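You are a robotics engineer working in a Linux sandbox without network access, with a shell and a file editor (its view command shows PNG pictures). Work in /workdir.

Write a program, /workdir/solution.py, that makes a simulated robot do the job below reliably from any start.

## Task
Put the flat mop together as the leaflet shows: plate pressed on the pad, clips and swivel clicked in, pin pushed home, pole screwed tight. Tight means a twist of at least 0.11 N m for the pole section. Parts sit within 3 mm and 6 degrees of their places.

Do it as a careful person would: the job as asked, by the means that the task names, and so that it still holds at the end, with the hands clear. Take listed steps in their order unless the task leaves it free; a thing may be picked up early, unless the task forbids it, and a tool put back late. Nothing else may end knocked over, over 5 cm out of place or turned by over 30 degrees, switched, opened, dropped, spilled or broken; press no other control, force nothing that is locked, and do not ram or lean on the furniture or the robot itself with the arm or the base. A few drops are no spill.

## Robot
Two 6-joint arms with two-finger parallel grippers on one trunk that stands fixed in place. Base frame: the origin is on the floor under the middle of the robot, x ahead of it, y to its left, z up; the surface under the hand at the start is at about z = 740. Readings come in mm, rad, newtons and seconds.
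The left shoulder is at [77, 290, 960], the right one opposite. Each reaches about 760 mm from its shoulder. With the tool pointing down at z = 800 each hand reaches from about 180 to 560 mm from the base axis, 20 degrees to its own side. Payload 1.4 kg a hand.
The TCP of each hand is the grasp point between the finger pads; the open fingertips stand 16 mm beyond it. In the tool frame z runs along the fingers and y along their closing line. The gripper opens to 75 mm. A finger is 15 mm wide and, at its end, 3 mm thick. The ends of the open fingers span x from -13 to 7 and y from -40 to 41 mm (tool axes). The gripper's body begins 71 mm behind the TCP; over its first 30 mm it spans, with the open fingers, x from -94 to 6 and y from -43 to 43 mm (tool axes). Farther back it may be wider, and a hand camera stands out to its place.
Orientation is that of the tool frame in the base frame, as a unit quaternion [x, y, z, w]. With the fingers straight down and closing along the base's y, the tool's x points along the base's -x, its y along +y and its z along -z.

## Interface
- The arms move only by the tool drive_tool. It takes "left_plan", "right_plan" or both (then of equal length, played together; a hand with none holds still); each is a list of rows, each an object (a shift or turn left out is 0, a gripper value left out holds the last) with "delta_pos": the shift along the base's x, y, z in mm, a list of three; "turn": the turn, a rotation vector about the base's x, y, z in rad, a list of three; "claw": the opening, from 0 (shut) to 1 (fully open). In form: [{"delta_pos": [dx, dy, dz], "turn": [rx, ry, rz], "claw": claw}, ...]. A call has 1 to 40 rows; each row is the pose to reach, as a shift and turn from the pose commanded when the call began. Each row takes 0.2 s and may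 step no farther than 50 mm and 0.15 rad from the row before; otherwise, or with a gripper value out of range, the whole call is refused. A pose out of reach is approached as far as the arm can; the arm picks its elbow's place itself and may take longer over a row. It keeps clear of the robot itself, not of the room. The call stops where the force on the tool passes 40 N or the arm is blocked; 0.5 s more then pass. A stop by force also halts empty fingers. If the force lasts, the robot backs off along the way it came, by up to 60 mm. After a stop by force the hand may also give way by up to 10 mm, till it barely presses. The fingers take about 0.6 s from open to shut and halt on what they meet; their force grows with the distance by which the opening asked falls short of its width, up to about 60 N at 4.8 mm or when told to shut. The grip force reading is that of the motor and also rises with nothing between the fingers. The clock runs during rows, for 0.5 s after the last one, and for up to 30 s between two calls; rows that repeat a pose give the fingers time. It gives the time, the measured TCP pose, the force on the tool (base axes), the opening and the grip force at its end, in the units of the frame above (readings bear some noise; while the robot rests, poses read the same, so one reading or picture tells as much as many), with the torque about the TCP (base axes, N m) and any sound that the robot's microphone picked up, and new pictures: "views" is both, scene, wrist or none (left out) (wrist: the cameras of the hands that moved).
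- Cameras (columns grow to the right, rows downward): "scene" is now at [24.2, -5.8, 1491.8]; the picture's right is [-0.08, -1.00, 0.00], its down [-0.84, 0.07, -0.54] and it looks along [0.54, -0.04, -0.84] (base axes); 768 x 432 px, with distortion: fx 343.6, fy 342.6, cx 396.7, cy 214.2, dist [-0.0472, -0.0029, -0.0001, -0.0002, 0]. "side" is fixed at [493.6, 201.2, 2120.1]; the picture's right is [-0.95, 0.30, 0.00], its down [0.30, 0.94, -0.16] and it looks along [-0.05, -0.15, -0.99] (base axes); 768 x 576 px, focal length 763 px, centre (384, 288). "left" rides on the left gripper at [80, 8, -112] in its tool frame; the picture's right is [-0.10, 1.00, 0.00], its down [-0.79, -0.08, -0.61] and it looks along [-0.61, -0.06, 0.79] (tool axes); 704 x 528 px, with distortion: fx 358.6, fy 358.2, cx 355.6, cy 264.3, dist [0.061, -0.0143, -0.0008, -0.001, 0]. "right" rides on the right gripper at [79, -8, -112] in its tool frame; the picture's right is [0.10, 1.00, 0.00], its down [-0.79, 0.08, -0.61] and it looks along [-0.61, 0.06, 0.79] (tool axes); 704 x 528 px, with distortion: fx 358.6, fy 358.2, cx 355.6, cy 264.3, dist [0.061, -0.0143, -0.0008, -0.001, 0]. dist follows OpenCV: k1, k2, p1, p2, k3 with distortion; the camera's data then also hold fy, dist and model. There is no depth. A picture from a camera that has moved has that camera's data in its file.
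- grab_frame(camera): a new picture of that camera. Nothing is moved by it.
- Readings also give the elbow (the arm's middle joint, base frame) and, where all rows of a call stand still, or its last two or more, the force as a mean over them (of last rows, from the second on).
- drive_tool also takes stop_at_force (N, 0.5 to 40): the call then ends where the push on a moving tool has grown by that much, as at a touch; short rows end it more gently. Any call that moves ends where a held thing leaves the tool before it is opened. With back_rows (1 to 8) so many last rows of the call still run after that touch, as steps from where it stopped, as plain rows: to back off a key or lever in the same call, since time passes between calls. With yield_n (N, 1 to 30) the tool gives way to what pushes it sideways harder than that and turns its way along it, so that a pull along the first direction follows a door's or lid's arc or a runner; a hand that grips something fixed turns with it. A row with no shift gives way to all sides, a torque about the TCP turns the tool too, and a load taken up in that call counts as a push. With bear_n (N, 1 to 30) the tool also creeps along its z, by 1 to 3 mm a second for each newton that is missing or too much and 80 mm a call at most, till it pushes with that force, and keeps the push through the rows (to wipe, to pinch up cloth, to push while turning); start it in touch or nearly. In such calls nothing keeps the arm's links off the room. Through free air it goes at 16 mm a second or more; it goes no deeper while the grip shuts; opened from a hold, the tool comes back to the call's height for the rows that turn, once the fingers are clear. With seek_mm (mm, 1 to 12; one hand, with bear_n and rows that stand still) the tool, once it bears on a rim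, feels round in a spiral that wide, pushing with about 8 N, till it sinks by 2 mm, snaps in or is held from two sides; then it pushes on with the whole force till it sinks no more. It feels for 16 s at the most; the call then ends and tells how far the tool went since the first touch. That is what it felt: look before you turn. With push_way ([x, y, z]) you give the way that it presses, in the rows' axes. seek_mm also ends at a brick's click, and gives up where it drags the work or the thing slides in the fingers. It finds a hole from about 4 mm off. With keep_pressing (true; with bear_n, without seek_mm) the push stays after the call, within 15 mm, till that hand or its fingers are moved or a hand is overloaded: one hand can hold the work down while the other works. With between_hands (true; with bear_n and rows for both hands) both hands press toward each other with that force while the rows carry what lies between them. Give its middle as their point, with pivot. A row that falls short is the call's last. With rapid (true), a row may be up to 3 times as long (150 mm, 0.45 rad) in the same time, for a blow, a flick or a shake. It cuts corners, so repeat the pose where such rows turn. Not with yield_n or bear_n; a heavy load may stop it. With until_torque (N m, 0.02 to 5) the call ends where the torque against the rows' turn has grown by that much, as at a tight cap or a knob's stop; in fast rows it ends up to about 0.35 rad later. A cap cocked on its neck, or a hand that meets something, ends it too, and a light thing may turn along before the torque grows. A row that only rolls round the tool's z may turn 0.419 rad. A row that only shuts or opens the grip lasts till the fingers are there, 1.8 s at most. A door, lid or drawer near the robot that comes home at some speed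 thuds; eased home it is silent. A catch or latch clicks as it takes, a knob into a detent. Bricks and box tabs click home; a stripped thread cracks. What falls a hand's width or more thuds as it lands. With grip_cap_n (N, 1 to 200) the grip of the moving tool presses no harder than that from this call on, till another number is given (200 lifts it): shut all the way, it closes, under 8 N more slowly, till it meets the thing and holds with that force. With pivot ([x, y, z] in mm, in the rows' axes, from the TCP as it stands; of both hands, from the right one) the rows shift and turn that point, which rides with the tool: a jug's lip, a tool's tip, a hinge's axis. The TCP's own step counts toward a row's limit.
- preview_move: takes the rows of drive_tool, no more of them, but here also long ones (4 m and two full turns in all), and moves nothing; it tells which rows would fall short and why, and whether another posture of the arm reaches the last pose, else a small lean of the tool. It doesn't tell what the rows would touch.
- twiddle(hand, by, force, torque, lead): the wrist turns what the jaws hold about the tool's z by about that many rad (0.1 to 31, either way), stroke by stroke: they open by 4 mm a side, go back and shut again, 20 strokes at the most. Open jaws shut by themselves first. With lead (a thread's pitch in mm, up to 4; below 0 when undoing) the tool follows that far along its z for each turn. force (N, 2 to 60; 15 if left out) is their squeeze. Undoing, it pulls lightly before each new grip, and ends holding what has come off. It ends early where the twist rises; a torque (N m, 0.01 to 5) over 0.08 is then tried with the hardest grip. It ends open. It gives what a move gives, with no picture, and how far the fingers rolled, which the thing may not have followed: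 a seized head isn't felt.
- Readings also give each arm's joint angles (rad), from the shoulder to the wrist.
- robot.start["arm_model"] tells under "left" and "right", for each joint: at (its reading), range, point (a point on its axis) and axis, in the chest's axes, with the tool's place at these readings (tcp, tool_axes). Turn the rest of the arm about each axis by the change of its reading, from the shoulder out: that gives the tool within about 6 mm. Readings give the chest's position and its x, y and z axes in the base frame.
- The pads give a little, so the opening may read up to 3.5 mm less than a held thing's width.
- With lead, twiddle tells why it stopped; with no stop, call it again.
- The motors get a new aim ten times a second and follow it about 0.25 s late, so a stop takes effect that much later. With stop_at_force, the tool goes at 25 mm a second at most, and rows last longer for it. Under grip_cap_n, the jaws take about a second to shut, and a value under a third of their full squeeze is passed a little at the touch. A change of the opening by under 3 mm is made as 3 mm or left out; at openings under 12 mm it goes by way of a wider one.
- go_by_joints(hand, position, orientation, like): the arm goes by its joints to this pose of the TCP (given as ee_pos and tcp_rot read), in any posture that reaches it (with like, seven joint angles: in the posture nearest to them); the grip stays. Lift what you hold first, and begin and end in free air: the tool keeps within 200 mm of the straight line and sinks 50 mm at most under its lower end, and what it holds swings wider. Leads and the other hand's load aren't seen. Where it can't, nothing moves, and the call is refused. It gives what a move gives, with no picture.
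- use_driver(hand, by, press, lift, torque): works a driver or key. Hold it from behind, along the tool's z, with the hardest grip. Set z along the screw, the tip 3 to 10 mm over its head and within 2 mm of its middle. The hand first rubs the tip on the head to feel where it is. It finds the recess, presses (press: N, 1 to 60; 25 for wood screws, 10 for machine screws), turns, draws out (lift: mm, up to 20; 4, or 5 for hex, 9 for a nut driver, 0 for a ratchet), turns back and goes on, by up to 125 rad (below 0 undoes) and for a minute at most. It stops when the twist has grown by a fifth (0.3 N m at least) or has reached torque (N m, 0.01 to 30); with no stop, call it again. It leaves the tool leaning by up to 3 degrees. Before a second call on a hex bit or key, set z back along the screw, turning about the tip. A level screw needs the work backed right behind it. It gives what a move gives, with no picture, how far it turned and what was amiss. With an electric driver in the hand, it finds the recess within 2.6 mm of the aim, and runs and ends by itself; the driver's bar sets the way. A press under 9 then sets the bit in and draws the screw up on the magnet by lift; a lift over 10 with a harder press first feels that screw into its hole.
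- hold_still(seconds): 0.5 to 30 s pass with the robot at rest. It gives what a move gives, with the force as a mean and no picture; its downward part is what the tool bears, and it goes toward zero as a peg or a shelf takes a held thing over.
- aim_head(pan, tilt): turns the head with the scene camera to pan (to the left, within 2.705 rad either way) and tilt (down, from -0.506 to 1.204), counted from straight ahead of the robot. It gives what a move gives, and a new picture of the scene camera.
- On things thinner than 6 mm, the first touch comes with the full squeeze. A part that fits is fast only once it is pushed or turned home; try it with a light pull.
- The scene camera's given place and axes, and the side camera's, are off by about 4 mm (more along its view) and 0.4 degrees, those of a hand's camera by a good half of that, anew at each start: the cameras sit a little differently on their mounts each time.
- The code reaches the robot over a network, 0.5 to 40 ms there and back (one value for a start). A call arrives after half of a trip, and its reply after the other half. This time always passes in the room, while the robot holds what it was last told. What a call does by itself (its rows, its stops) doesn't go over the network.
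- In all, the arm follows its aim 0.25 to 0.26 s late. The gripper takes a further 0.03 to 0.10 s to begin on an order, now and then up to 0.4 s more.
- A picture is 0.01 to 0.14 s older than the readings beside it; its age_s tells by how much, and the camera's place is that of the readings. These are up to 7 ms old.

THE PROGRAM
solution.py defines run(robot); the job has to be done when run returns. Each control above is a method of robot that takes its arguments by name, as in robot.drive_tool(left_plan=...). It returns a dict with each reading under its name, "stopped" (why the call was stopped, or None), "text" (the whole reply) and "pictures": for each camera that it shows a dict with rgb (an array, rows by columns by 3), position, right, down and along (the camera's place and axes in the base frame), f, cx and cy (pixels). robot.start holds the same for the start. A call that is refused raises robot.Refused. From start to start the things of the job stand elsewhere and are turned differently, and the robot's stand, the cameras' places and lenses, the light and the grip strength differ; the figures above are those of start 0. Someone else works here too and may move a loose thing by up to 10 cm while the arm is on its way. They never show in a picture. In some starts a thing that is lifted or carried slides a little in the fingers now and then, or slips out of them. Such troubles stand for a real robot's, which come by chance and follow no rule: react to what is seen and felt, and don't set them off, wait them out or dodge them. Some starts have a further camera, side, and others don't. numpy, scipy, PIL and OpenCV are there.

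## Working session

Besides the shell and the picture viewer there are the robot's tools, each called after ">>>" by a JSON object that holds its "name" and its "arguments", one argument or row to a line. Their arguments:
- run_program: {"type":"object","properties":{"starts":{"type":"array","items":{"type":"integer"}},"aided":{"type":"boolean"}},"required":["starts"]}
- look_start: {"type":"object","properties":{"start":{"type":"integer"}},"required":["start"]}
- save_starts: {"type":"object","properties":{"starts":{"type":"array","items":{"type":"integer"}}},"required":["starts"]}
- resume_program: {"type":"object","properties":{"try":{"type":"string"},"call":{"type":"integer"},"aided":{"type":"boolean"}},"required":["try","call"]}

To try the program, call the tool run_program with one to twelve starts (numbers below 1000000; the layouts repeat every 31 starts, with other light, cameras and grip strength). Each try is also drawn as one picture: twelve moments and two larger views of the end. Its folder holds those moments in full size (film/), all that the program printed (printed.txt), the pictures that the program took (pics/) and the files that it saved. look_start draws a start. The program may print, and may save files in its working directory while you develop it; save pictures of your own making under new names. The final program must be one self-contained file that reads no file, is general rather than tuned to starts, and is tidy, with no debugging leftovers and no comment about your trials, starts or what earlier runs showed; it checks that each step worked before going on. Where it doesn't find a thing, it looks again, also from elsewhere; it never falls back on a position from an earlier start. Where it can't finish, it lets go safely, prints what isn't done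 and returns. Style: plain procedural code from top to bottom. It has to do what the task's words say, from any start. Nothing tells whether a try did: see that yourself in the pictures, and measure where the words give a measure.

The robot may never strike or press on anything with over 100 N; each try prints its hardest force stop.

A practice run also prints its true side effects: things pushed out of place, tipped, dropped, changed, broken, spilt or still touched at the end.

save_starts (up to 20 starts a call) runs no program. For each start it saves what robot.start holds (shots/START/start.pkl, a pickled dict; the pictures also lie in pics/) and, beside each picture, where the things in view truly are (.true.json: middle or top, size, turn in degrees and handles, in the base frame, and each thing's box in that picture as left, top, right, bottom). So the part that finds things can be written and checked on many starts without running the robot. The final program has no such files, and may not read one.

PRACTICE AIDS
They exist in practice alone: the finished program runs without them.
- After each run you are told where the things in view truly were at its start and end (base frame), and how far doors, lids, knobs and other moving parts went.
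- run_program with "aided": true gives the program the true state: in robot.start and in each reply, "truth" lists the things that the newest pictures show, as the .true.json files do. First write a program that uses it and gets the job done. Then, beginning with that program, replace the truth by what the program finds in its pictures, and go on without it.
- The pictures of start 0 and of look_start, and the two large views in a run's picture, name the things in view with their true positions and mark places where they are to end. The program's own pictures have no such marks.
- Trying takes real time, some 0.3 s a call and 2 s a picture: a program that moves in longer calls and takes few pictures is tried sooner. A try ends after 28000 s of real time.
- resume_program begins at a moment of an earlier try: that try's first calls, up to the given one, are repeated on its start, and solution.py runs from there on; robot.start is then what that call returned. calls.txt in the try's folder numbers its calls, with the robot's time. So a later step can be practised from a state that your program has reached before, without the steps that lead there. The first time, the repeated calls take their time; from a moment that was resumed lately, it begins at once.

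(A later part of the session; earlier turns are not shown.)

```bash
cd /workdir; cat src/b_parts.py src/c_plan.py
```

```text
# The parts (mm). Upright parts have their origin in the middle of their foot; the pin has it where its
# shaft, which points along y, leaves the head.
PAD_TOP, PLATE_TOP, BOSS_TOP, SLOT_AT, HOLE_AT = 9.0, 11.0, 24.0, 135.0, 39.0
FORMS = {
    "pad": shape("white", box((-175, -57.5, 0), (175, 57.5, PAD_TOP), gap=8), rim((0, 0, PAD_TOP), 165, 47.5, False, 3, BORDER)),
    "plate": shape("teal", box((-165, -47.5, 0), (165, 47.5, PLATE_TOP), 0.5, 8, gap=4),
                   ([], [block((-24.3, -20.3, PLATE_TOP), (24.3, 20.3, BOSS_TOP))]),
                   rim((SLOT_AT, 0, PLATE_TOP), 7.5, 22.4, True), rim((-SLOT_AT, 0, PLATE_TOP), 7.5, 22.4, True),
                   rim((0, 0, BOSS_TOP), 17.4, 13.4, True), rim((0, 0, BOSS_TOP), 24.3, 20.3, False)),
    "clip": shape("grey", box((-13, -31, 7.7), (13, 31, 22), 3), ([], [block((-7, -22, 0), (7, 22, 8))])),
    "fork": shape("grey", box((-17, -13, 0), (17, 13, 24), 1.5), box((-17, 6.5, 24), (17, 13, 51), 1),
                  box((-17, -13, 24), (17, -6.5, 51), 1), ring((0, 13, HOLE_AT), EY, 4.3, RIM, 16),
                  ring((0, -13, HOLE_AT), -EY, 4.3, RIM, 16)),
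    "socket": shape("teal", box((-13, -6, 0), (13, 6, 28), 0.5), cone(28, 40, 7, 14.5), ring((0, 0, 84), UP, 9.2, RIM, 24),
                    cylinder((0, 0, 40), (0, 0, 84), 14.5, (0, 1), 0.8), ring((0, 6, 14), EY, 4.2, RIM, 16),
                    ring((0, -6, 14), -EY, 4.2, RIM, 16)),
    "pin": shape("red", box((-8, -21, -8), (8, 0, 8), 2), cylinder((0, 0, 0), (0, 32, 0), 4, (0, 1), 2)),
    "pole": shape("teal", cylinder((0, 0, 226), (0, 0, 266), 14), cylinder((0, 0, 20), (0, 0, 45), 12, (0, 0)),
                  bare=cylinder((0, 0, 0), (0, 0, 226), 11)[1]),
    "holder": shape("wood", box((-75, -40, 0), (75, 40, 36), 1, gap=5)),
    "leaflet": shape("paper", (edge((-205, -92, 0), (205, -92, 0), -EY, -UP, 0, OUTLINE, 10),
                               [hull([(x, y, z) for x in (-210, 210) for y, z in ((-92, 0), (-85, 0), (60, 262), (64, 258))])]),
                     bare=[hull([(x, y, z) for x in (-205, 205) for y, z in ((-85, 0), (97, 0), (64, 258))])]),
}

# The ways in which each thing can rest, as turns from upright, the likeliest first.
QUARTER = math.pi / 2
RESTS = {"clip": [np.eye(3), spin(1, 1.03), spin(1, QUARTER), spin(1, math.pi)], "socket": [np.eye(3), spin(0, QUARTER), spin(1, QUARTER)],
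         "fork": [spin(0, QUARTER), np.eye(3), spin(1, QUARTER), spin(0, math.pi)], "pole": [np.eye(3), spin(0, QUARTER)]}


def kind_of(name):
    return name.rstrip("12")


def form_of(name):
    return FORMS[kind_of(name)]


def corners_of(name):
    return np.vstack([s["points"] for s in form_of(name)["solids"]])


def middle_of(name):
    corners = corners_of(name)
    return (corners.min(0) + corners.max(0)) / 2


def twins(name, T):
    """The poses in which a thing looks just as it does in this one."""
    turns = spin(1, np.arange(4) * QUARTER) if name == "pin" else spin(2, np.arange(0, 2 * math.pi, math.pi / (18 if name == "pole" else 1)))
    return T @ pose(turns)


def nearest_twin(name, T, like):
    return max(twins(name, T), key=lambda U: np.trace(U[:3, :3].T @ like[:3, :3]))


def foot_of(name, R):
    """How far a thing turned like this reaches below its origin."""
    form = form_of(name)
    outline = form["kind"] == OUTLINE
    return max(-(corners_of(name) @ R[2]).min(), (form["radius"] - form["core"] @ R[2])[outline].max())


def finger_edges(hand):
    """The outline of the open fingers as the hand's own camera sees it, in the tool frame."""
    edges, to_camera, s0 = [], unit((1, 0, -1)), -SIDE[hand]
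    lines = [((6.15, s0 * -23.5, -63.8), (6.15, s0 * -8.5, -63.8), UP, 14), ((6.15, s0 * -2, -66), (6.15, s0 * -2, -72), s0 * EY, 6)]
    for s in (-1, 1):
        tip, neck, root = (6.54, s * 40.24, 14.66), (6.54, s * 44.98, -12.14), (6.54, s * 58.43, -44.43)
        a, b, c, d = ((x, s * 37.5, z) for x, z in ((6.54, 14.66), (-4.48, 14.66), (-16.63, 1.3), (-36.91, -30)))
        lines += [(tip, neck, s * EY, 12), (neck, root, s * EY, 20), (a, b, -s * EY, 5), (b, c, -s * EY, 10),
                  (c, d, -s * EY, 14), ((6.54, s * 38, 14.66), (6.54, s * 39.74, 14.66), UP, 3)]
    for a, b, out, count in lines:
        a, b = np.array(a), np.array(b)
        edges += [np.r_[a + (b - a) * k, unit(b - a), to_camera, out, 0, RIM] for k in np.linspace(0.12, 0.88, count)]
    return shape("dark", (edges, []))


def gripper_pieces(hand, opening):
    """The corners of the convex pieces of a gripper, in the tool frame."""
    sections = ((15, -4.6, 2.8), (1.3, -16.7, 5.2), (-12, -25.5, 7.5), (-47, -48, 22.5), (-57, -55, 25), (-72, -64, 25))
    pieces, h, s0 = [], opening / 2, -SIDE[hand]
    for s in (-1, 1):
        for part in (sections[:3], sections[2:]):
            pieces.append([(x, s * (h + y), z) for z, far, thick in part for x in (6.6, far) for y in (0, thick)])
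    for xs, ys, zs in (((-12, 6.3), (-s0 * (h + 25), s0 * (36 - h)), (-76, -63.5)), ((-94, -10), (-47, 47), (-101, -64)),
                       ((-20, 3), (-47, 47), (-101, -75))):
        pieces.append([(x, y, z) for x in xs for y in ys for z in zs])
    return [np.array(p, float) for p in pieces]


# ---------------------------------------------------------------- clearance and routes

SHELF = block((-90, -430, 795), (160, 430, 862))
FIXTURES = [SHELF, block((-40, -40, 860), (40, 40, 1500)), block((900, -900, 0), (1100, 900, 2000))]
CRUISE = 812.0


def hand_balls(hand, opening):
    """Balls (x, y, z, radius) that cover a gripper, in the tool frame. The first 40 are its fingers."""
    rows = ((13.7, 1.6, (-3, 1, 5)), (6, 2.2, (-10, -3, 4.4)), (-4, 3.2, (-17, -10, -3, 3.4)), (-17, 5.5, (-23, -15, -7, 1)),
            (-35, 9, (-31, -17, -2.5)), (-54, 12.5, (-41, -23, -6)))
    balls = [(x, s * (opening / 2 + r), z, r) for s in (-1, 1) for z, r, xs in rows for x in xs]
    wide = max(47, opening / 2 + 25)
    balls += [(x, y * (wide - 14), z, 19) for x in (-80, -56, -32, -8) for y in (-1, -0.33, 0.33, 1) for z in (-78, -90)]
    balls += [(x, s * (wide - 4), -68, 7) for x in (-90, 2) for s in (-1, 1)]
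    balls += [(-44, 0, z, 38) for z in (-115, -140, -166)]
    balls += [(87, 8 * SIDE[hand], -120, 28)] + [(x, 6 * SIDE[hand], -128, 14) for x in (58, 34, 10)]
    return np.array(balls, float)


def load_balls(name, grip):
    """Balls that cover a held part, in the tool frame."""
    points = form_of(name)["core"]
    points = points[np.unique(np.round(points / 10), axis=0, return_index=True)[1]]
    radius = {"pole": 14, "socket": 9}.get(name, 2)
    if name == "pole":
        points = samples((0, 0, 6), (0, 0, 260), 12)
    elif name == "plate":
        drop = PAD_TOP if "pad" in S["seat"] else 0
        points = np.array([(x, y, 2 - drop) for x in np.linspace(-173, 173, 15) for y in np.linspace(-56, 56, 5)])
    return np.column_stack([apply(grip, points), np.full(len(points), radius)])


def arm_balls(hand, q, local):
    """The balls of a gripper and of its arm's links for an array of joint readings."""
    c = calibration(hand)
    shoulder, elbow, pitch, wrist, T = chain(hand, q + joint_error(q, c))
    links = [(pitch + wrist) / 2] + [pitch + (elbow - pitch) * k for k in np.linspace(0, 1, 7)]
    links += [elbow + (shoulder - elbow) * k for k in np.linspace(0.17, 1, 6)]
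    centres = np.concatenate([local[:, :3] @ T[:, :3, :3].transpose(0, 2, 1) + T[:, None, :3, 3], np.stack(links, 1)], 1)
    return apply(base_error(hand, c), centres), np.r_[local[:, 3], 46, 46, [36] * 5, 50, [36] * 5, 45]


def obstacles(skip=()):
    found = [(s["planes"], s["points"]) for s in FIXTURES]
    for name, T in S["at"].items():
        if name not in skip and not ("plate" in skip and name in S["seat"]):
            for s in form_of(name)["solids"]:
                N = s["planes"][:, :3] @ T[:3, :3].T
                found.append((np.column_stack([N, s["planes"][:, 3] - N @ T[:3, 3]]), apply(T, s["points"])))
    return found


def gaps(centres, radii, things, near=45.0):
    """The least distance between each set of balls and some convex things, up to `near`."""
    least = np.full(len(centres), near)
    low, high = (centres - radii[:, None]).min(1) - near, (centres + radii[:, None]).max(1) + near
    for planes, points in things:
        close = np.flatnonzero((low < points.max(0)).all(1) & (high > points.min(0)).all(1))
        if len(close):
            d = (centres[close].astype(np.float32) @ planes[:, :3].T.astype(np.float32) + planes[:, 3].astype(np.float32)).max(2)
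            least[close] = np.minimum(least[close], (d - radii).min(1))
    return least


def ball_gaps(a, radii_a, b, radii_b):
    d2 = (a * a).sum(-1)[..., None] + (b * b).sum(-1)[..., None, :] - 2 * a @ np.swapaxes(b, -1, -2)
    return (np.sqrt(np.maximum(d2, 0)) - radii_a[:, None] - radii_b).min((-1, -2))


def clearance(hand, q, opening, load=None, skip=(), floor=TABLE, alone=False):
    """How far an arm and its load stay from everything else, for an array of joint readings."""
    q = np.atleast_2d(q)
    local = hand_balls(hand, opening)
    count = len(local)
    if load is not None:
        local, skip = np.vstack([local, load_balls(*load)]), (*skip, load[0])
    centres, radii = arm_balls(hand, q, local)
    moving, bulky = slice(0, -5), np.r_[40:count]
    least = np.minimum(gaps(centres[:, moving], radii[moving], obstacles(skip)), (centres[..., 2] - radii).min(1) - floor)
    T = chain(hand, q)[4]
    unbent = local[:count, :3] @ T[:, :3, :3].transpose(0, 2, 1) + T[:, None, :3, 3]
    least = np.minimum(least, gaps(unbent, radii[:count] + 10, [(SHELF["planes"], SHELF["points"])]))
    column = arm_base(hand) + calibration(hand)[:3] - np.outer((0, 40, 80), UP)
    own = np.concatenate([centres[:, -5:], np.broadcast_to(column, (len(q), 3, 3))], 1)
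    least = np.minimum(least, ball_gaps(centres[:, :len(local)], radii[:len(local)], own, np.r_[radii[-5:], 45, 45, 45]))
    if not alone:
        other = OTHER[hand]
        theirs, their_radii = arm_balls(other, S["q"][other][None], hand_balls(other, S["opening"][other])[::-2])
        close = np.flatnonzero(ball_gaps(centres[:, bulky[-7:]], radii[bulky[-7:]], theirs[0], their_radii) < 330)
        least[close] = np.minimum(least[close], ball_gaps(centres[close], radii, theirs[0], their_radii) - 4)
    return least


def between(a, b, step=0.03):
    return np.linspace(a, b, max(2, math.ceil(np.abs((b - a) * (1, 1, 1, 0.7, 0.6, 0.5)).max() / step) + 1))


def straight(hand, A, B, step=8.0):
    """The joint readings along a straight line of the tool, or None."""
    d = twist(B, A)
    n = math.ceil(max(1, np.linalg.norm(d[:3]) / step, np.linalg.norm(d[3:]) / 0.05))
    q, ok = joints_for(hand, np.array([nudged(A, d * k / n) for k in range(n + 1)]), 0.0)
    return q if ok.all() and np.abs(np.diff(q, axis=0)).max() < 0.3 else None


def connect(a, b, free, tries):
    """Corner postures of a free way from a to b (two trees grown toward each other), or None."""
    if free(between(a, b)).all():
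        return [a, b]
    trees = [([a], [-1]), ([b], [-1])]
    for attempt in range(tries):
        goal = np.clip(a + (b - a) * S["rng"].random() + S["rng"].normal(0, 0.25 + 0.6 * attempt / tries, 6), Q_LOW + 0.1, Q_HIGH - 0.1)
        goal[2] = max(goal[2], 0.6)
        arrived = False
        for nodes, parents in trees[::1 if attempt % 2 else -1]:
            nearest = int(np.linalg.norm(np.array(nodes) - goal, axis=1).argmin())
            way = between(nodes[nearest], goal)
            count = int(np.cumprod(free(way)).sum())
            arrived = count == len(way)
            if count < 2 or (count < 5 and not arrived):
                arrived = False
                break
            goal = way[count - 1 if arrived else count - 3]
            nodes.append(goal)
            parents.append(nearest)
        if arrived:
            halves = []
            for nodes, parents in trees:
                chain_ = [len(nodes) - 1]
                for _ in nodes:
                    if parents[chain_[-1]] >= 0:
                        chain_.append(parents[chain_[-1]])
                halves.append([nodes[k] for k in chain_])
            corners, kept, at = halves[0][::-1] + halves[1][1:], [a], 0
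            for _ in corners:
                if at < len(corners) - 1:
                    at = next(k for k in range(len(corners) - 1, at, -1) if k == at + 1 or free(between(corners[at], corners[k])).all())
                    kept.append(corners[at])
            return kept
    return None


def route(hand, goal, opening):
    """Joint readings along a clear way to a posture: up, across above the loose parts, and down again."""
    start, load = S["q"][hand], S["load"][hand]

    def room(q, floor=TABLE):
        return clearance(hand, q, opening, load, floor=floor)

    def rise(q):
        T, least = tool_at(hand, q), min(6.0, room(q)[0]) - 1.5
        local = np.vstack([hand_balls(hand, opening)] + ([load_balls(*load)] if load else []))
        missing = CRUISE + 14 - (apply(T, local[:, :3])[:, 2] - local[:, 3]).min()
        for way in (UP, -T[:3, 2], unit(UP + 0.5 * EX), unit(UP - 0.5 * T[:3, 2] * (1, 1, 0))):
            up = straight(hand, T, shifted(T, way * max(missing, 0) / max(way[2], 0.5)))
            if up is not None and room(up).min() > least:
                return up
        return q[None]

    direct = between(start, goal)
    if np.linalg.norm(tool_at(hand, direct)[:, :3, 3] - tool_at(hand, goal)[:3, 3], axis=1).max() < 90:
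        gap = room(direct)
        if gap.min() > min(10.0, gap[0] - 1, gap[-1] - 1):
            return direct
    up, down = rise(start), rise(goal)[::-1]
    for a, b, floor, margin, tries in ((up, down, CRUISE - 12, 22, 40), (up, down, CRUISE - 12, 10, 80), (up, down, TABLE, 10, 150),
                                       (start[None], goal[None], TABLE, 6, 250)):
        ends = np.array([a[-1], b[0]])
        spare = room(ends, floor)

        def free(q):
            slack = np.minimum(spare, margin) - 1 + 25 * np.linalg.norm(q[:, None] - ends, axis=2)
            return room(q, floor) > np.minimum(margin, slack.min(1))

        corners = connect(ends[0], ends[1], free, tries) if spare.min() > -3 or floor == TABLE else None
        if corners:
            return np.vstack([a] + [between(p, r) for p, r in zip(corners, corners[1:])] + [b])
    raise Trouble(f"no clear way for the {hand} arm")
```

```bash
cd /workdir; cat src/d_vision.py
```

```text
# ---------------------------------------------------------------- pictures and edge fitting


def camera_pose(picture):
    U, _, V = np.linalg.svd(np.column_stack([picture["right"], picture["down"], picture["along"]]))
    return pose(U @ V, picture["position"])


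def make_view(picture):
    rgb = picture["rgb"].astype(np.float32)
    return {"rgb": rgb, "T": camera_pose(picture), "f": np.array([picture["f"], picture.get("fy", picture["f"])]),
            "c": np.array([picture["cx"], picture["cy"]]), "dist": np.array(picture.get("dist", np.zeros(5)), float),
            "free": np.ones(rgb.shape[:2], np.uint8)}


def project(view, points):
    X = apply(inv(view["T"]), points)
    z = np.maximum(X[:, 2], 1.0)
    x, y = np.clip(X[:, 0] / z, -1.8, 1.8), np.clip(X[:, 1] / z, -1.8, 1.8)
    k1, k2, p1, p2, _ = view["dist"]
    r2 = np.minimum(x * x + y * y, 2.5)
    g = 1 + r2 * (k1 + k2 * r2)
    return np.column_stack([x * g + 2 * p1 * x * y + p2 * (r2 + 2 * x * x),
                            y * g + 2 * p2 * x * y + p1 * (r2 + 2 * y * y)]) * view["f"] + view["c"]


def rays(view, uv):
    K = np.array([[view["f"][0], 0, view["c"][0]], [0, view["f"][1], view["c"][1]], [0, 0, 1]])
    n = cv2.undistortPoints(np.asarray(uv, float).reshape(-1, 1, 2), K, view["dist"])[:, 0]
    return np.column_stack([n, np.ones(len(n))]) @ view["T"][:3, :3].T


def on_level(view, uv, z):
    d = rays(view, uv)
    return view["T"][:3, 3] + d * ((z - view["T"][2, 3]) / np.minimum(d[:, 2], -0.02))[:, None]


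def crosses(solids, eye, points, grow, far):
    """Which of the rays from the eye through the points meet a solid before `far` (1 at the point)."""
    hit = np.zeros(len(points), bool)
    for s in solids:
        N = s["planes"][:, :3]
        rate = (points - eye) @ N.T
        rate[np.abs(rate) < 1e-9] = 1e-9
        t = -(N @ eye + s["planes"][:, 3] - grow) / rate
        enter = np.where(rate < 0, t, 0).max(1)
        hit |= enter < np.minimum(np.where(rate > 0, t, np.inf).min(1), far)
    return hit


def visible_edges(view, form, T, others=()):
    """The edge samples of a shape that a view can show: points, pixels, outward pixel normals, kinds."""
    eye = apply(inv(T), view["T"][:3, 3])
    kind, sight = form["kind"], eye - form["core"]
    sight /= np.linalg.norm(sight, axis=1)[:, None]
    f1, f2 = (sight * form["n1"]).sum(1), (sight * form["n2"]).sum(1)
    out = np.cross(form["tangent"], sight)
    length = np.linalg.norm(out, axis=1)
    out /= np.maximum(length, 1e-6)[:, None]
    flat = kind >= RIM
    way = np.where(flat[:, None], form["n2"], form["n1"] + form["n2"])
    out[(kind != BARREL) & ((out * way).sum(1) < 0)] *= -1
    keep = (length > 0.2) & np.where(flat, f1 > 0.2, (kind == BARREL) | (f1 * f2 < 0))
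    if (kind == BORDER).any():
        keep &= (kind == BORDER) == ("hand" in view)
    index = np.flatnonzero(keep)
    P, out = (form["core"] + out * form["radius"][:, None])[index], out[index]
    ok = ~crosses(form["solids"], eye, P, -0.35, 1.0)
    ok &= flat[index] | ~crosses(form["solids"], eye, P + 1.2 * out, 0.0, 9.0)
    X = apply(T, P)
    for other, U in others:
        back = inv(U)
        ok &= ~crosses(other["solids"], apply(back, view["T"][:3, 3]), apply(back, X), 0.3, 0.99)
    uv = project(view, X)
    h, w = view["free"].shape
    ok &= (uv > 4).all(1) & (uv < (w - 5, h - 5)).all(1) & ((X - view["T"][:3, 3]) @ view["T"][:3, 2] > 30)
    ok[ok] = view["free"][uv[ok, 1].round().astype(int), uv[ok, 0].round().astype(int)] > 0
    X, uv, index = X[ok], uv[ok], index[ok]
    t = project(view, X + 0.1 * form["tangent"][index] @ T[:3, :3].T) - uv
    normal = t[:, ::-1] * (1, -1) / np.maximum(np.linalg.norm(t, axis=1), 1e-9)[:, None]
    normal *= np.sign(((project(view, X + 0.1 * out[ok] @ T[:3, :3].T) - uv) * normal).sum(1))[:, None]
    return X, uv, normal, kind[index], index


def tint(rgb):
    """How far a colour leans to blue-green (above 0) or to red (below 0), whatever its brightness."""
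    cool = (rgb[..., 1] + rgb[..., 2]) / 2
    return (cool - rgb[..., 0]) / (cool + rgb[..., 0] + 12)


TINTS = {"teal": (0.17, 1.0), "grey": (-0.01, 0.13), "red": (-1.0, -0.28), "white": (-0.02, 0.2), "wood": (-0.35, -0.14),
         "paper": (-0.05, 0.06), "dark": (-0.1, 0.15)}


def find_edges(view, colour, uv, normal, kind, reach):
    """For each sample the offset of the best edge along its normal (px), and that edge's quality (0 to 1)."""
    s = np.arange(-reach - 3.0, reach + 3.01, 0.5)
    along = normal[:, ::-1] * (1, -1)
    grid = (uv[:, None] + normal[:, None] * s[None, :, None]).astype(np.float32)
    profile = sum(cv2.remap(view["rgb"], grid + (k * along[:, None]).astype(np.float32), None, cv2.INTER_LINEAR,
                            borderMode=cv2.BORDER_REPLICATE) for k in (-1.5, -0.5, 0.5, 1.5)) / 4
    n = len(s)
    inside, outside = profile[:, 1:n - 9], profile[:, 9:n - 1]
    step = profile[:, 3:n - 7] - profile[:, 7:n - 3]
    light = (inside.mean(2) + outside.mean(2)) / 2 + 15
    low, high = TINTS[colour]
    own = tint(inside)
    belongs = np.exp(-(np.maximum(0, np.maximum(low - own, own - high)) / 0.05) ** 2)
    change = own - tint(outside)
    if colour == "teal":
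        change = np.maximum(change, 0)
    elif (kind == BORDER).any():
        change, belongs = np.minimum(change, 0), np.exp(-(np.maximum(0, np.maximum(-0.03 - own, own - 0.07)) / 0.04) ** 2)
    hue_step = ((step[..., 1] + step[..., 2]) / 2 - step[..., 0]) / light * np.sign(change)
    outline = np.maximum(hue_step, 0) * np.clip(np.abs(change) / 0.08, 0, 1)
    response = np.where((kind == RIM)[:, None], np.maximum(step.mean(2) / light * (-1 if colour == "dark" else 1), 0), outline)
    mid = response[:, 1:-1]
    peak = (mid >= response[:, :-2]) & (mid > response[:, 2:])
    at = s[6:n - 6]
    strength = mid * belongs[:, 1:-1] * peak
    best = (np.sqrt(strength) * np.exp(-0.7 * (at / reach) ** 2)).argmax(1)
    rows = np.arange(len(uv))
    a, b, c = (response[rows, best + k] for k in range(3))
    offset = at[best] + 0.25 * np.clip((a - c) / np.minimum(a - 2 * b + c, -1e-6), -1, 1)
    return offset, np.clip((strength[rows, best] - 0.035) / 0.07, 0, 1)


def belief(mm, degrees, R=None):
    """The information matrix for these uncertainties along and about the axes R."""
    W = np.diag(1 / np.r_[np.ones(3) * mm, np.radians(np.ones(3) * degrees)] ** 2)
    B = np.kron(np.eye(2), np.eye(3) if R is None else R)
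    return B @ W @ B.T


def edge_jacobian(view, X, normal, origin):
    C = apply(inv(view["T"]), X)
    g = np.column_stack([normal, -(normal * C[:, :2]).sum(1) / C[:, 2]]) * (view["f"][0] / C[:, 2:])
    g = g @ view["T"][:3, :3].T
    return np.hstack([g, np.cross(X - origin, g)])


def body(pieces, T, prior, start=None):
    """Something to fit: shapes with their poses in a common frame, where that frame is expected and how surely."""
    return {"pieces": pieces, "T": T, "prior": prior, "start": T if start is None else start}


def fit(views, bodies, others=(), reaches=(10, 7, 5, 3, 2, 2)):
    """Fit the poses of some bodies to the edges in some views; a view with a "loose" prior is shifted as well.

    Gives for each body its pose, the share and number of its edge samples that were met, and its covariance.
    """
    origin, count = pose(None, bodies[0]["T"][:3, 3]), len(bodies)
    expected, poses = [b["T"] for b in bodies] + [origin] * len(views), [b["start"] for b in bodies] + [origin] * len(views)
    prior = block_diag(*[b["prior"] for b in bodies], *[view.get("loose", belief(0.01, 0.001)) for view in views])
    for reach in reaches:
        J, offset, quality, owner = [np.zeros((0, len(prior)))], [np.zeros(0)], [np.zeros(0)], [np.zeros(0)]
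        placed = [(k, form, poses[k] @ seat) for k, b in enumerate(bodies) for form, seat in b["pieces"]]
        for j, view in enumerate(views, count):
            view = dict(view, T=poses[j] @ inv(origin) @ view["T"])
            for k, form, T in placed:
                X, uv, normal, kind, _ = visible_edges(view, form, T, list(others) + [p[1:] for p in placed if p[2] is not T])
                if len(X):
                    o, w = find_edges(view, form["colour"], uv, normal, kind, min(reach, view.get("reach", 99)))
                    rows = np.zeros((len(X), len(prior)))
                    rows[:, 6 * k:6 * k + 6] = edge_jacobian(view, X, normal, poses[k][:3, 3])
                    rows[:, 6 * j:6 * j + 6] = -edge_jacobian(view, X, normal, poses[j][:3, 3])
                    J, offset, quality, owner = J + [rows], offset + [o], quality + [w], owner + [np.full(len(X), k)]
        J, offset, quality, owner = np.vstack(J), np.concatenate(offset), np.concatenate(quality), np.concatenate(owner)
        away, d = np.concatenate([twist(T, T0) for T, T0 in zip(poses, expected)]), np.zeros(len(prior))
        for scale in np.geomspace(0.6 * reach, max(0.5, 0.15 * reach), 5):
            w = quality / (1 + ((offset - J @ d) / scale) ** 2) ** 2 / max(1.0, 0.3 * reach) ** 2
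            H = J.T @ (J * w[:, None])
            d = np.linalg.solve(H + prior, J.T @ (w * offset) - prior @ away)
        poses = [nudged(T, d[6 * k:6 * k + 6]) for k, T in enumerate(poses)]
    for view, T in zip(views, poses[count:]):
        view["T"] = T @ inv(origin) @ view["T"] if "loose" in view else view["T"]
    good, C = quality * np.exp(-0.5 * ((offset - J @ d) / 0.8) ** 2), np.linalg.inv(H + prior)
    return [{"T": poses[k], "score": good[owner == k].sum() / max(12, (owner == k).sum()), "count": good[owner == k].sum(),
             "cov": C[6 * k:6 * k + 6, 6 * k:6 * k + 6], "info": H[6 * k:6 * k + 6, 6 * k:6 * k + 6]} for k in range(count)]


def fit_one(view, form, T, prior, others=(), reaches=(10, 7, 5, 3, 2, 2), start=None):
    return fit([view], [body([(form, np.eye(4))], T, prior, start)], others, reaches)[0]
```

```bash
cd /workdir; cat src/e_robot.py
```

```text
# ---------------------------------------------------------------- moving the arms
# The arms are commanded by joint angles, which are turned into rows of the nominal tool pose.


def call(control, **arguments):
    reply = getattr(S["robot"], control)(**arguments)
    take_readings(reply)
    return reply


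def read_pose(reply, hand):
    return pose(Rotation.from_quat(reply[hand + "_tcp_rot"]).as_matrix(), reply[hand + "_ee_pos"])


def take_readings(reply):
    for hand in HANDS:
        if hand + "_ee_pos" in reply:
            S["read"][hand] = read_pose(reply, hand)
            S["q"][hand] = (np.delete(reply[hand + "_joint angles"], 2) + nominal_joints(hand, S["read"][hand])[0]) / 2
            S["opening"][hand] = reply[hand + "_opening"]
            S["force"][hand] = np.array(reply[hand + "_contact_force"])
            S["torque"][hand] = np.array(reply[hand + "_wrist_torque"])
            if S["load"][hand]:
                put(S["load"][hand][0], tool(hand) @ S["load"][hand][1])
    S["sounds"] += [str(reply["heard"])] if reply.get("heard") else []


def put(name, T):
    """Note where a thing is; what sits on the plate goes with it."""
    S["at"][name] = T
    if name == "plate":
        for part, seat in S["seat"].items():
            S["at"][part] = T @ seat


def holder_of(name):
    return next((hand for hand in HANDS if S["load"][hand] and S["load"][hand][0] == name), None)


def tool(hand):
    return tool_at(hand, S["q"][hand])


def send(plans, **options):
    """Play joint rows {hand: (rows, opening)}; an opening of None holds the grip."""
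    length = max(len(rows) for rows, _ in plans.values())
    for first in range(0, length, 40):
        arguments, ends = {}, {}
        for hand, (rows, opening) in plans.items():
            part = np.asarray(rows)[np.minimum(np.arange(first, min(first + 40, length)), len(rows) - 1)]
            steps = [twist(T, S["aim"][hand]) for T in chain(hand, part)[4]]
            grip = {} if opening is None else {"claw": float(np.clip(opening / 75, 0, 1))}
            arguments[hand + "_plan"] = [{"delta_pos": d[:3].tolist(), "turn": d[3:].tolist(), **grip} for d in steps]
            ends[hand] = part[-1]
        reply = call("drive_tool", **arguments, **options)
        short = [str(value) for key, value in reply.items() if "out of reach" in key]
        for hand in plans:
            S["cmd"][hand] = S["q"][hand] if reply["stopped"] or short else ends[hand]
            S["aim"][hand] = chain(hand, S["cmd"][hand])[4]
        if reply["stopped"] or short:
            raise Trouble(reply["stopped"] or short[0])


def timed(hand, path, speed):
    """Rows that follow a joint path from the present command at `speed` mm a row, easing in and out."""
    path = np.vstack([S["cmd"][hand], path])
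    path = np.vstack([between(a, b, 0.02) for a, b in zip(path, path[1:])])
    T = chain(hand, path)[4]
    turn = np.arccos(np.clip((np.einsum("nij,nij->n", T[1:, :3, :3], T[:-1, :3, :3]) - 1) / 2, -1, 1))
    cost = np.maximum(np.linalg.norm(np.diff(T[:, :3, 3], axis=0), axis=1) / speed, turn / min(0.14, speed / 250))
    length = np.r_[0, np.cumsum(np.maximum(cost, np.abs(np.diff(path, axis=0)).max(1) / 0.16) + 1e-9)]
    n = math.ceil(length[-1] + 1.5)
    pace = np.minimum(1, 0.4 * np.minimum(np.arange(1, n + 1), np.arange(n, 0, -1)))
    if pace.sum() < length[-1]:
        pace = np.insert(pace, n // 2, 1.0)
    at = np.cumsum(pace) * length[-1] / pace.sum()
    return np.column_stack([np.interp(at, length, path[:, j]) for j in range(6)])


def follow(hand, path, speed=40.0, opening=None, rest=0):
    rows = timed(hand, path, speed)
    send({hand: (np.vstack([rows] + [rows[-1]] * rest), opening)})


WEIGHTS = {"plate": 2.0, "pole": 0.8}
PARK = np.array([-1.5, -0.25, 1.5, 1.25, math.pi / 2, 0.0])


def park(hand):
    S["busy"].discard(hand)
    if np.abs(S["q"][hand] - PARK).max() > 0.1:
        follow(hand, route(hand, PARK, S["opening"][hand]), 42.0)


def travel(hand, goal, opening=None):
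    """Go to a posture by a clear way; the other arm makes room first, unless it has work there."""
    if OTHER[hand] not in S["busy"]:
        park(OTHER[hand])
    path = route(hand, goal, max(S["opening"][hand], opening or 0))
    follow(hand, led(hand, path), 28.0 if S["load"][hand] else 42.0, opening, rest=1)
    if np.linalg.norm(tool(hand)[:3, 3] - tool_at(hand, goal)[:3, 3]) > 25:
        raise Trouble(f"the {hand} arm didn't get to its place")


def give(hand, q, force, moment=(0, 0, 0)):
    """How far the joints' command has to lead for the tool to push (N) and twist (N m) like this."""
    return jacobian(hand, q).T @ np.r_[np.asarray(force) / 1000, moment] / STIFFNESS


def sag(hand, q):
    return give(hand, q, UP * WEIGHTS.get(S["load"][hand][0], 0.0)) if S["load"][hand] else np.zeros(6)


def led(hand, path):
    """Commands that make the joints follow a path in spite of their friction and the load."""
    lift, last, rows = sag(hand, path[-1]), S["q"][hand], []
    lag = np.clip(S["cmd"][hand] - last - lift, -1.4 * FRICTION, 1.4 * FRICTION)
    for q in path:
        moving = np.abs(q - last) > 0.007
        lag, last = np.where(moving, 0.85 * np.sign(q - last) * FRICTION, lag), np.where(moving, q, last)
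        rows.append(q + lift + lag)
    return np.array(rows)


def posture(hand, T):
    q, ok = joints_for(hand, T, 0.0)
    if not ok:
        raise Trouble(f"out of the {hand} arm's reach")
    return q


def miss(hand, T):
    return np.linalg.norm(twist(T, tool(hand)) * (1, 1, 0.6, 40, 40, 40))


def slide(hand, T, speed=10.0, opening=None, free=True):
    """Move the tool along a straight line."""
    path = straight(hand, tool(hand), T, speed)
    if path is None:
        raise Trouble(f"no straight way for the {hand} arm")
    if len(path) > 2:
        path = np.insert(path, -1, 0.3 * path[-2] + 0.7 * path[-1], axis=0)
    send({hand: (led(hand, path[1:]), opening)})
    if free and miss(hand, T) > 14:
        raise Trouble(f"something is in the {hand} hand's way")


def reach(hand, T, tolerance=0.7, tries=8, speed=10.0):
    """Bring the tool to a pose in free air, correcting by the readings."""
    if miss(hand, T) > 3.5:
        slide(hand, T, speed)
    goal = posture(hand, T)
    rest = goal + sag(hand, goal)
    for _ in range(tries):
        if miss(hand, T) < tolerance:
            break
        aim = np.clip(S["cmd"][hand] + 0.85 * (goal - S["q"][hand]), rest - 3 * FRICTION, rest + 3 * FRICTION)
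        send({hand: (np.linspace(S["cmd"][hand], np.clip(aim, Q_LOW + 0.005, Q_HIGH - 0.005), 3)[1:], None)})
    return miss(hand, T)


def advance(hand, shift, rows=2):
    """Move the command on by a small shift, leaving the joints' lag as it is."""
    step = posture(hand, shifted(tool(hand), shift)) - S["q"][hand]
    send({hand: (np.linspace(S["cmd"][hand], S["cmd"][hand] + step, rows + 1)[1:], None)})


def close_in(hand, T, way, tolerance):
    """Bring the tool along a straight way to just short of a pose; whenever it strays, it starts anew."""
    lead = np.zeros(3)
    for attempt in range(8):
        if attempt or (T[:3, 3] - tool(hand)[:3, 3]) @ way < 11:
            slide(hand, shifted(T, lead - 17 * way))
        slide(hand, shifted(T, lead - 6.5 * way), 4.0)
        for _ in range(8):
            off = T[:3, 3] - tool(hand)[:3, 3]
            aside = off - (off @ way) * way
            if np.linalg.norm(aside) > tolerance + 0.1 * attempt + 0.2 * max(0, off @ way - 4):
                break
            if off @ way < 3:
                note('close_in', attempt, aside, off @ way)
                return
            advance(hand, 2 * way + 0.5 * aside)
        lead += aside / (attempt + 1.5)
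    raise Trouble(f"the {hand} hand doesn't keep its line")


def set_grip(hand, opening, **options):
    send({hand: (np.array([S["cmd"][hand]] * 3), opening)}, **options)


def lean(hand, T, force, moment=(0, 0, 0), ramp=4.0, hold=2):
    """The rows that ask for a pose and, on top of it, a push (N) and a twist (N m) at the tool's point."""
    q = posture(hand, T)
    lead = give(hand, q, force, moment)
    goal = np.clip(q + sag(hand, q) + lead + np.clip(lead, -FRICTION, FRICTION), Q_LOW + 0.005, Q_HIGH - 0.005)
    A, B = chain(hand, np.array([S["cmd"][hand], goal]))[4]
    d = twist(B, A)
    count = math.ceil(max(1, np.linalg.norm(d[:3]) / (2 * ramp), np.linalg.norm(d[3:]) / (0.015 * ramp)))
    return np.vstack([np.linspace(S["cmd"][hand], goal, count + 1)[1:]] + [goal] * hold)


def press(hand, T, force, moment=(0, 0, 0), ramp=4.0, hold=2):
    send({hand: (lean(hand, T, force, moment, ramp, hold), None)})


def clear_the_view():
    """Raise both hands above everything and swing the arms out to the sides."""
    for stage in ("up", "out"):
        plans = {}
        for hand in HANDS:
            T = tool(hand)
            if stage == "up":
                out = unit((T[:3, 3] - arm_base(hand)) * (1, 1, 0))
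                goal = turned(shifted(T, UP * (1085 - T[2, 3])), np.cross(out, UP) * 0.6, T[:3, 3] * (1, 1, 0) + 1085 * UP)
                d = twist(goal, T)
                path = joints_for(hand, np.array([nudged(T, d * np.r_[[k] * 3, [k ** 1.5] * 3]) for k in np.linspace(0.1, 1, 10)]))[0]
                path = np.clip(path, Q_LOW + 0.02, Q_HIGH - 0.02)
            else:
                path = [np.r_[S["q"][hand][0], PARK[1:]], PARK]
            plans[hand] = (timed(hand, path, 40.0), 75.0)
        send(plans)


def begin(robot):
    degree = math.radians(1)
    mean = np.r_[0, 0, 0, np.array([0, -0.3, 0, 0.35, 0.3, 0, 0, 0, 0.03, 0.02, 0.7]) * degree]
    spread = np.diag(np.r_[1, 1, 1, np.array([0.2, 0.3, 0.6, 0.5, 0.5, 2.5, 2.5, 2, 0.03, 0.06, 0.2]) * degree] ** 2)
    shared = np.diag(np.r_[10, 10, 1.5, np.zeros(11)] ** 2)
    S.clear()
    S.update(robot=robot, at={}, seat={}, sounds=[], seen=set(), busy=set(), rng=np.random.default_rng(0), table=(pose(None, (450, 0, TABLE)), np.array([200.0, 450.0])),
             x=np.r_[mean, mean, 0, 0, 0], P=block_diag(np.block([[spread + shared, shared], [shared, spread + shared]]), np.eye(3)),
             **{key: {} for key in ("read", "q", "opening", "force", "torque", "gain", "mount", "used", "width")},
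             load=dict.fromkeys(HANDS))
    take_readings(robot.start)
    S["aim"], S["cmd"] = dict(S["read"]), dict(S["q"])
    for hand in HANDS:
        S["mount"][hand] = inv(S["read"][hand]) @ camera_pose(robot.start["pictures"][hand])
```

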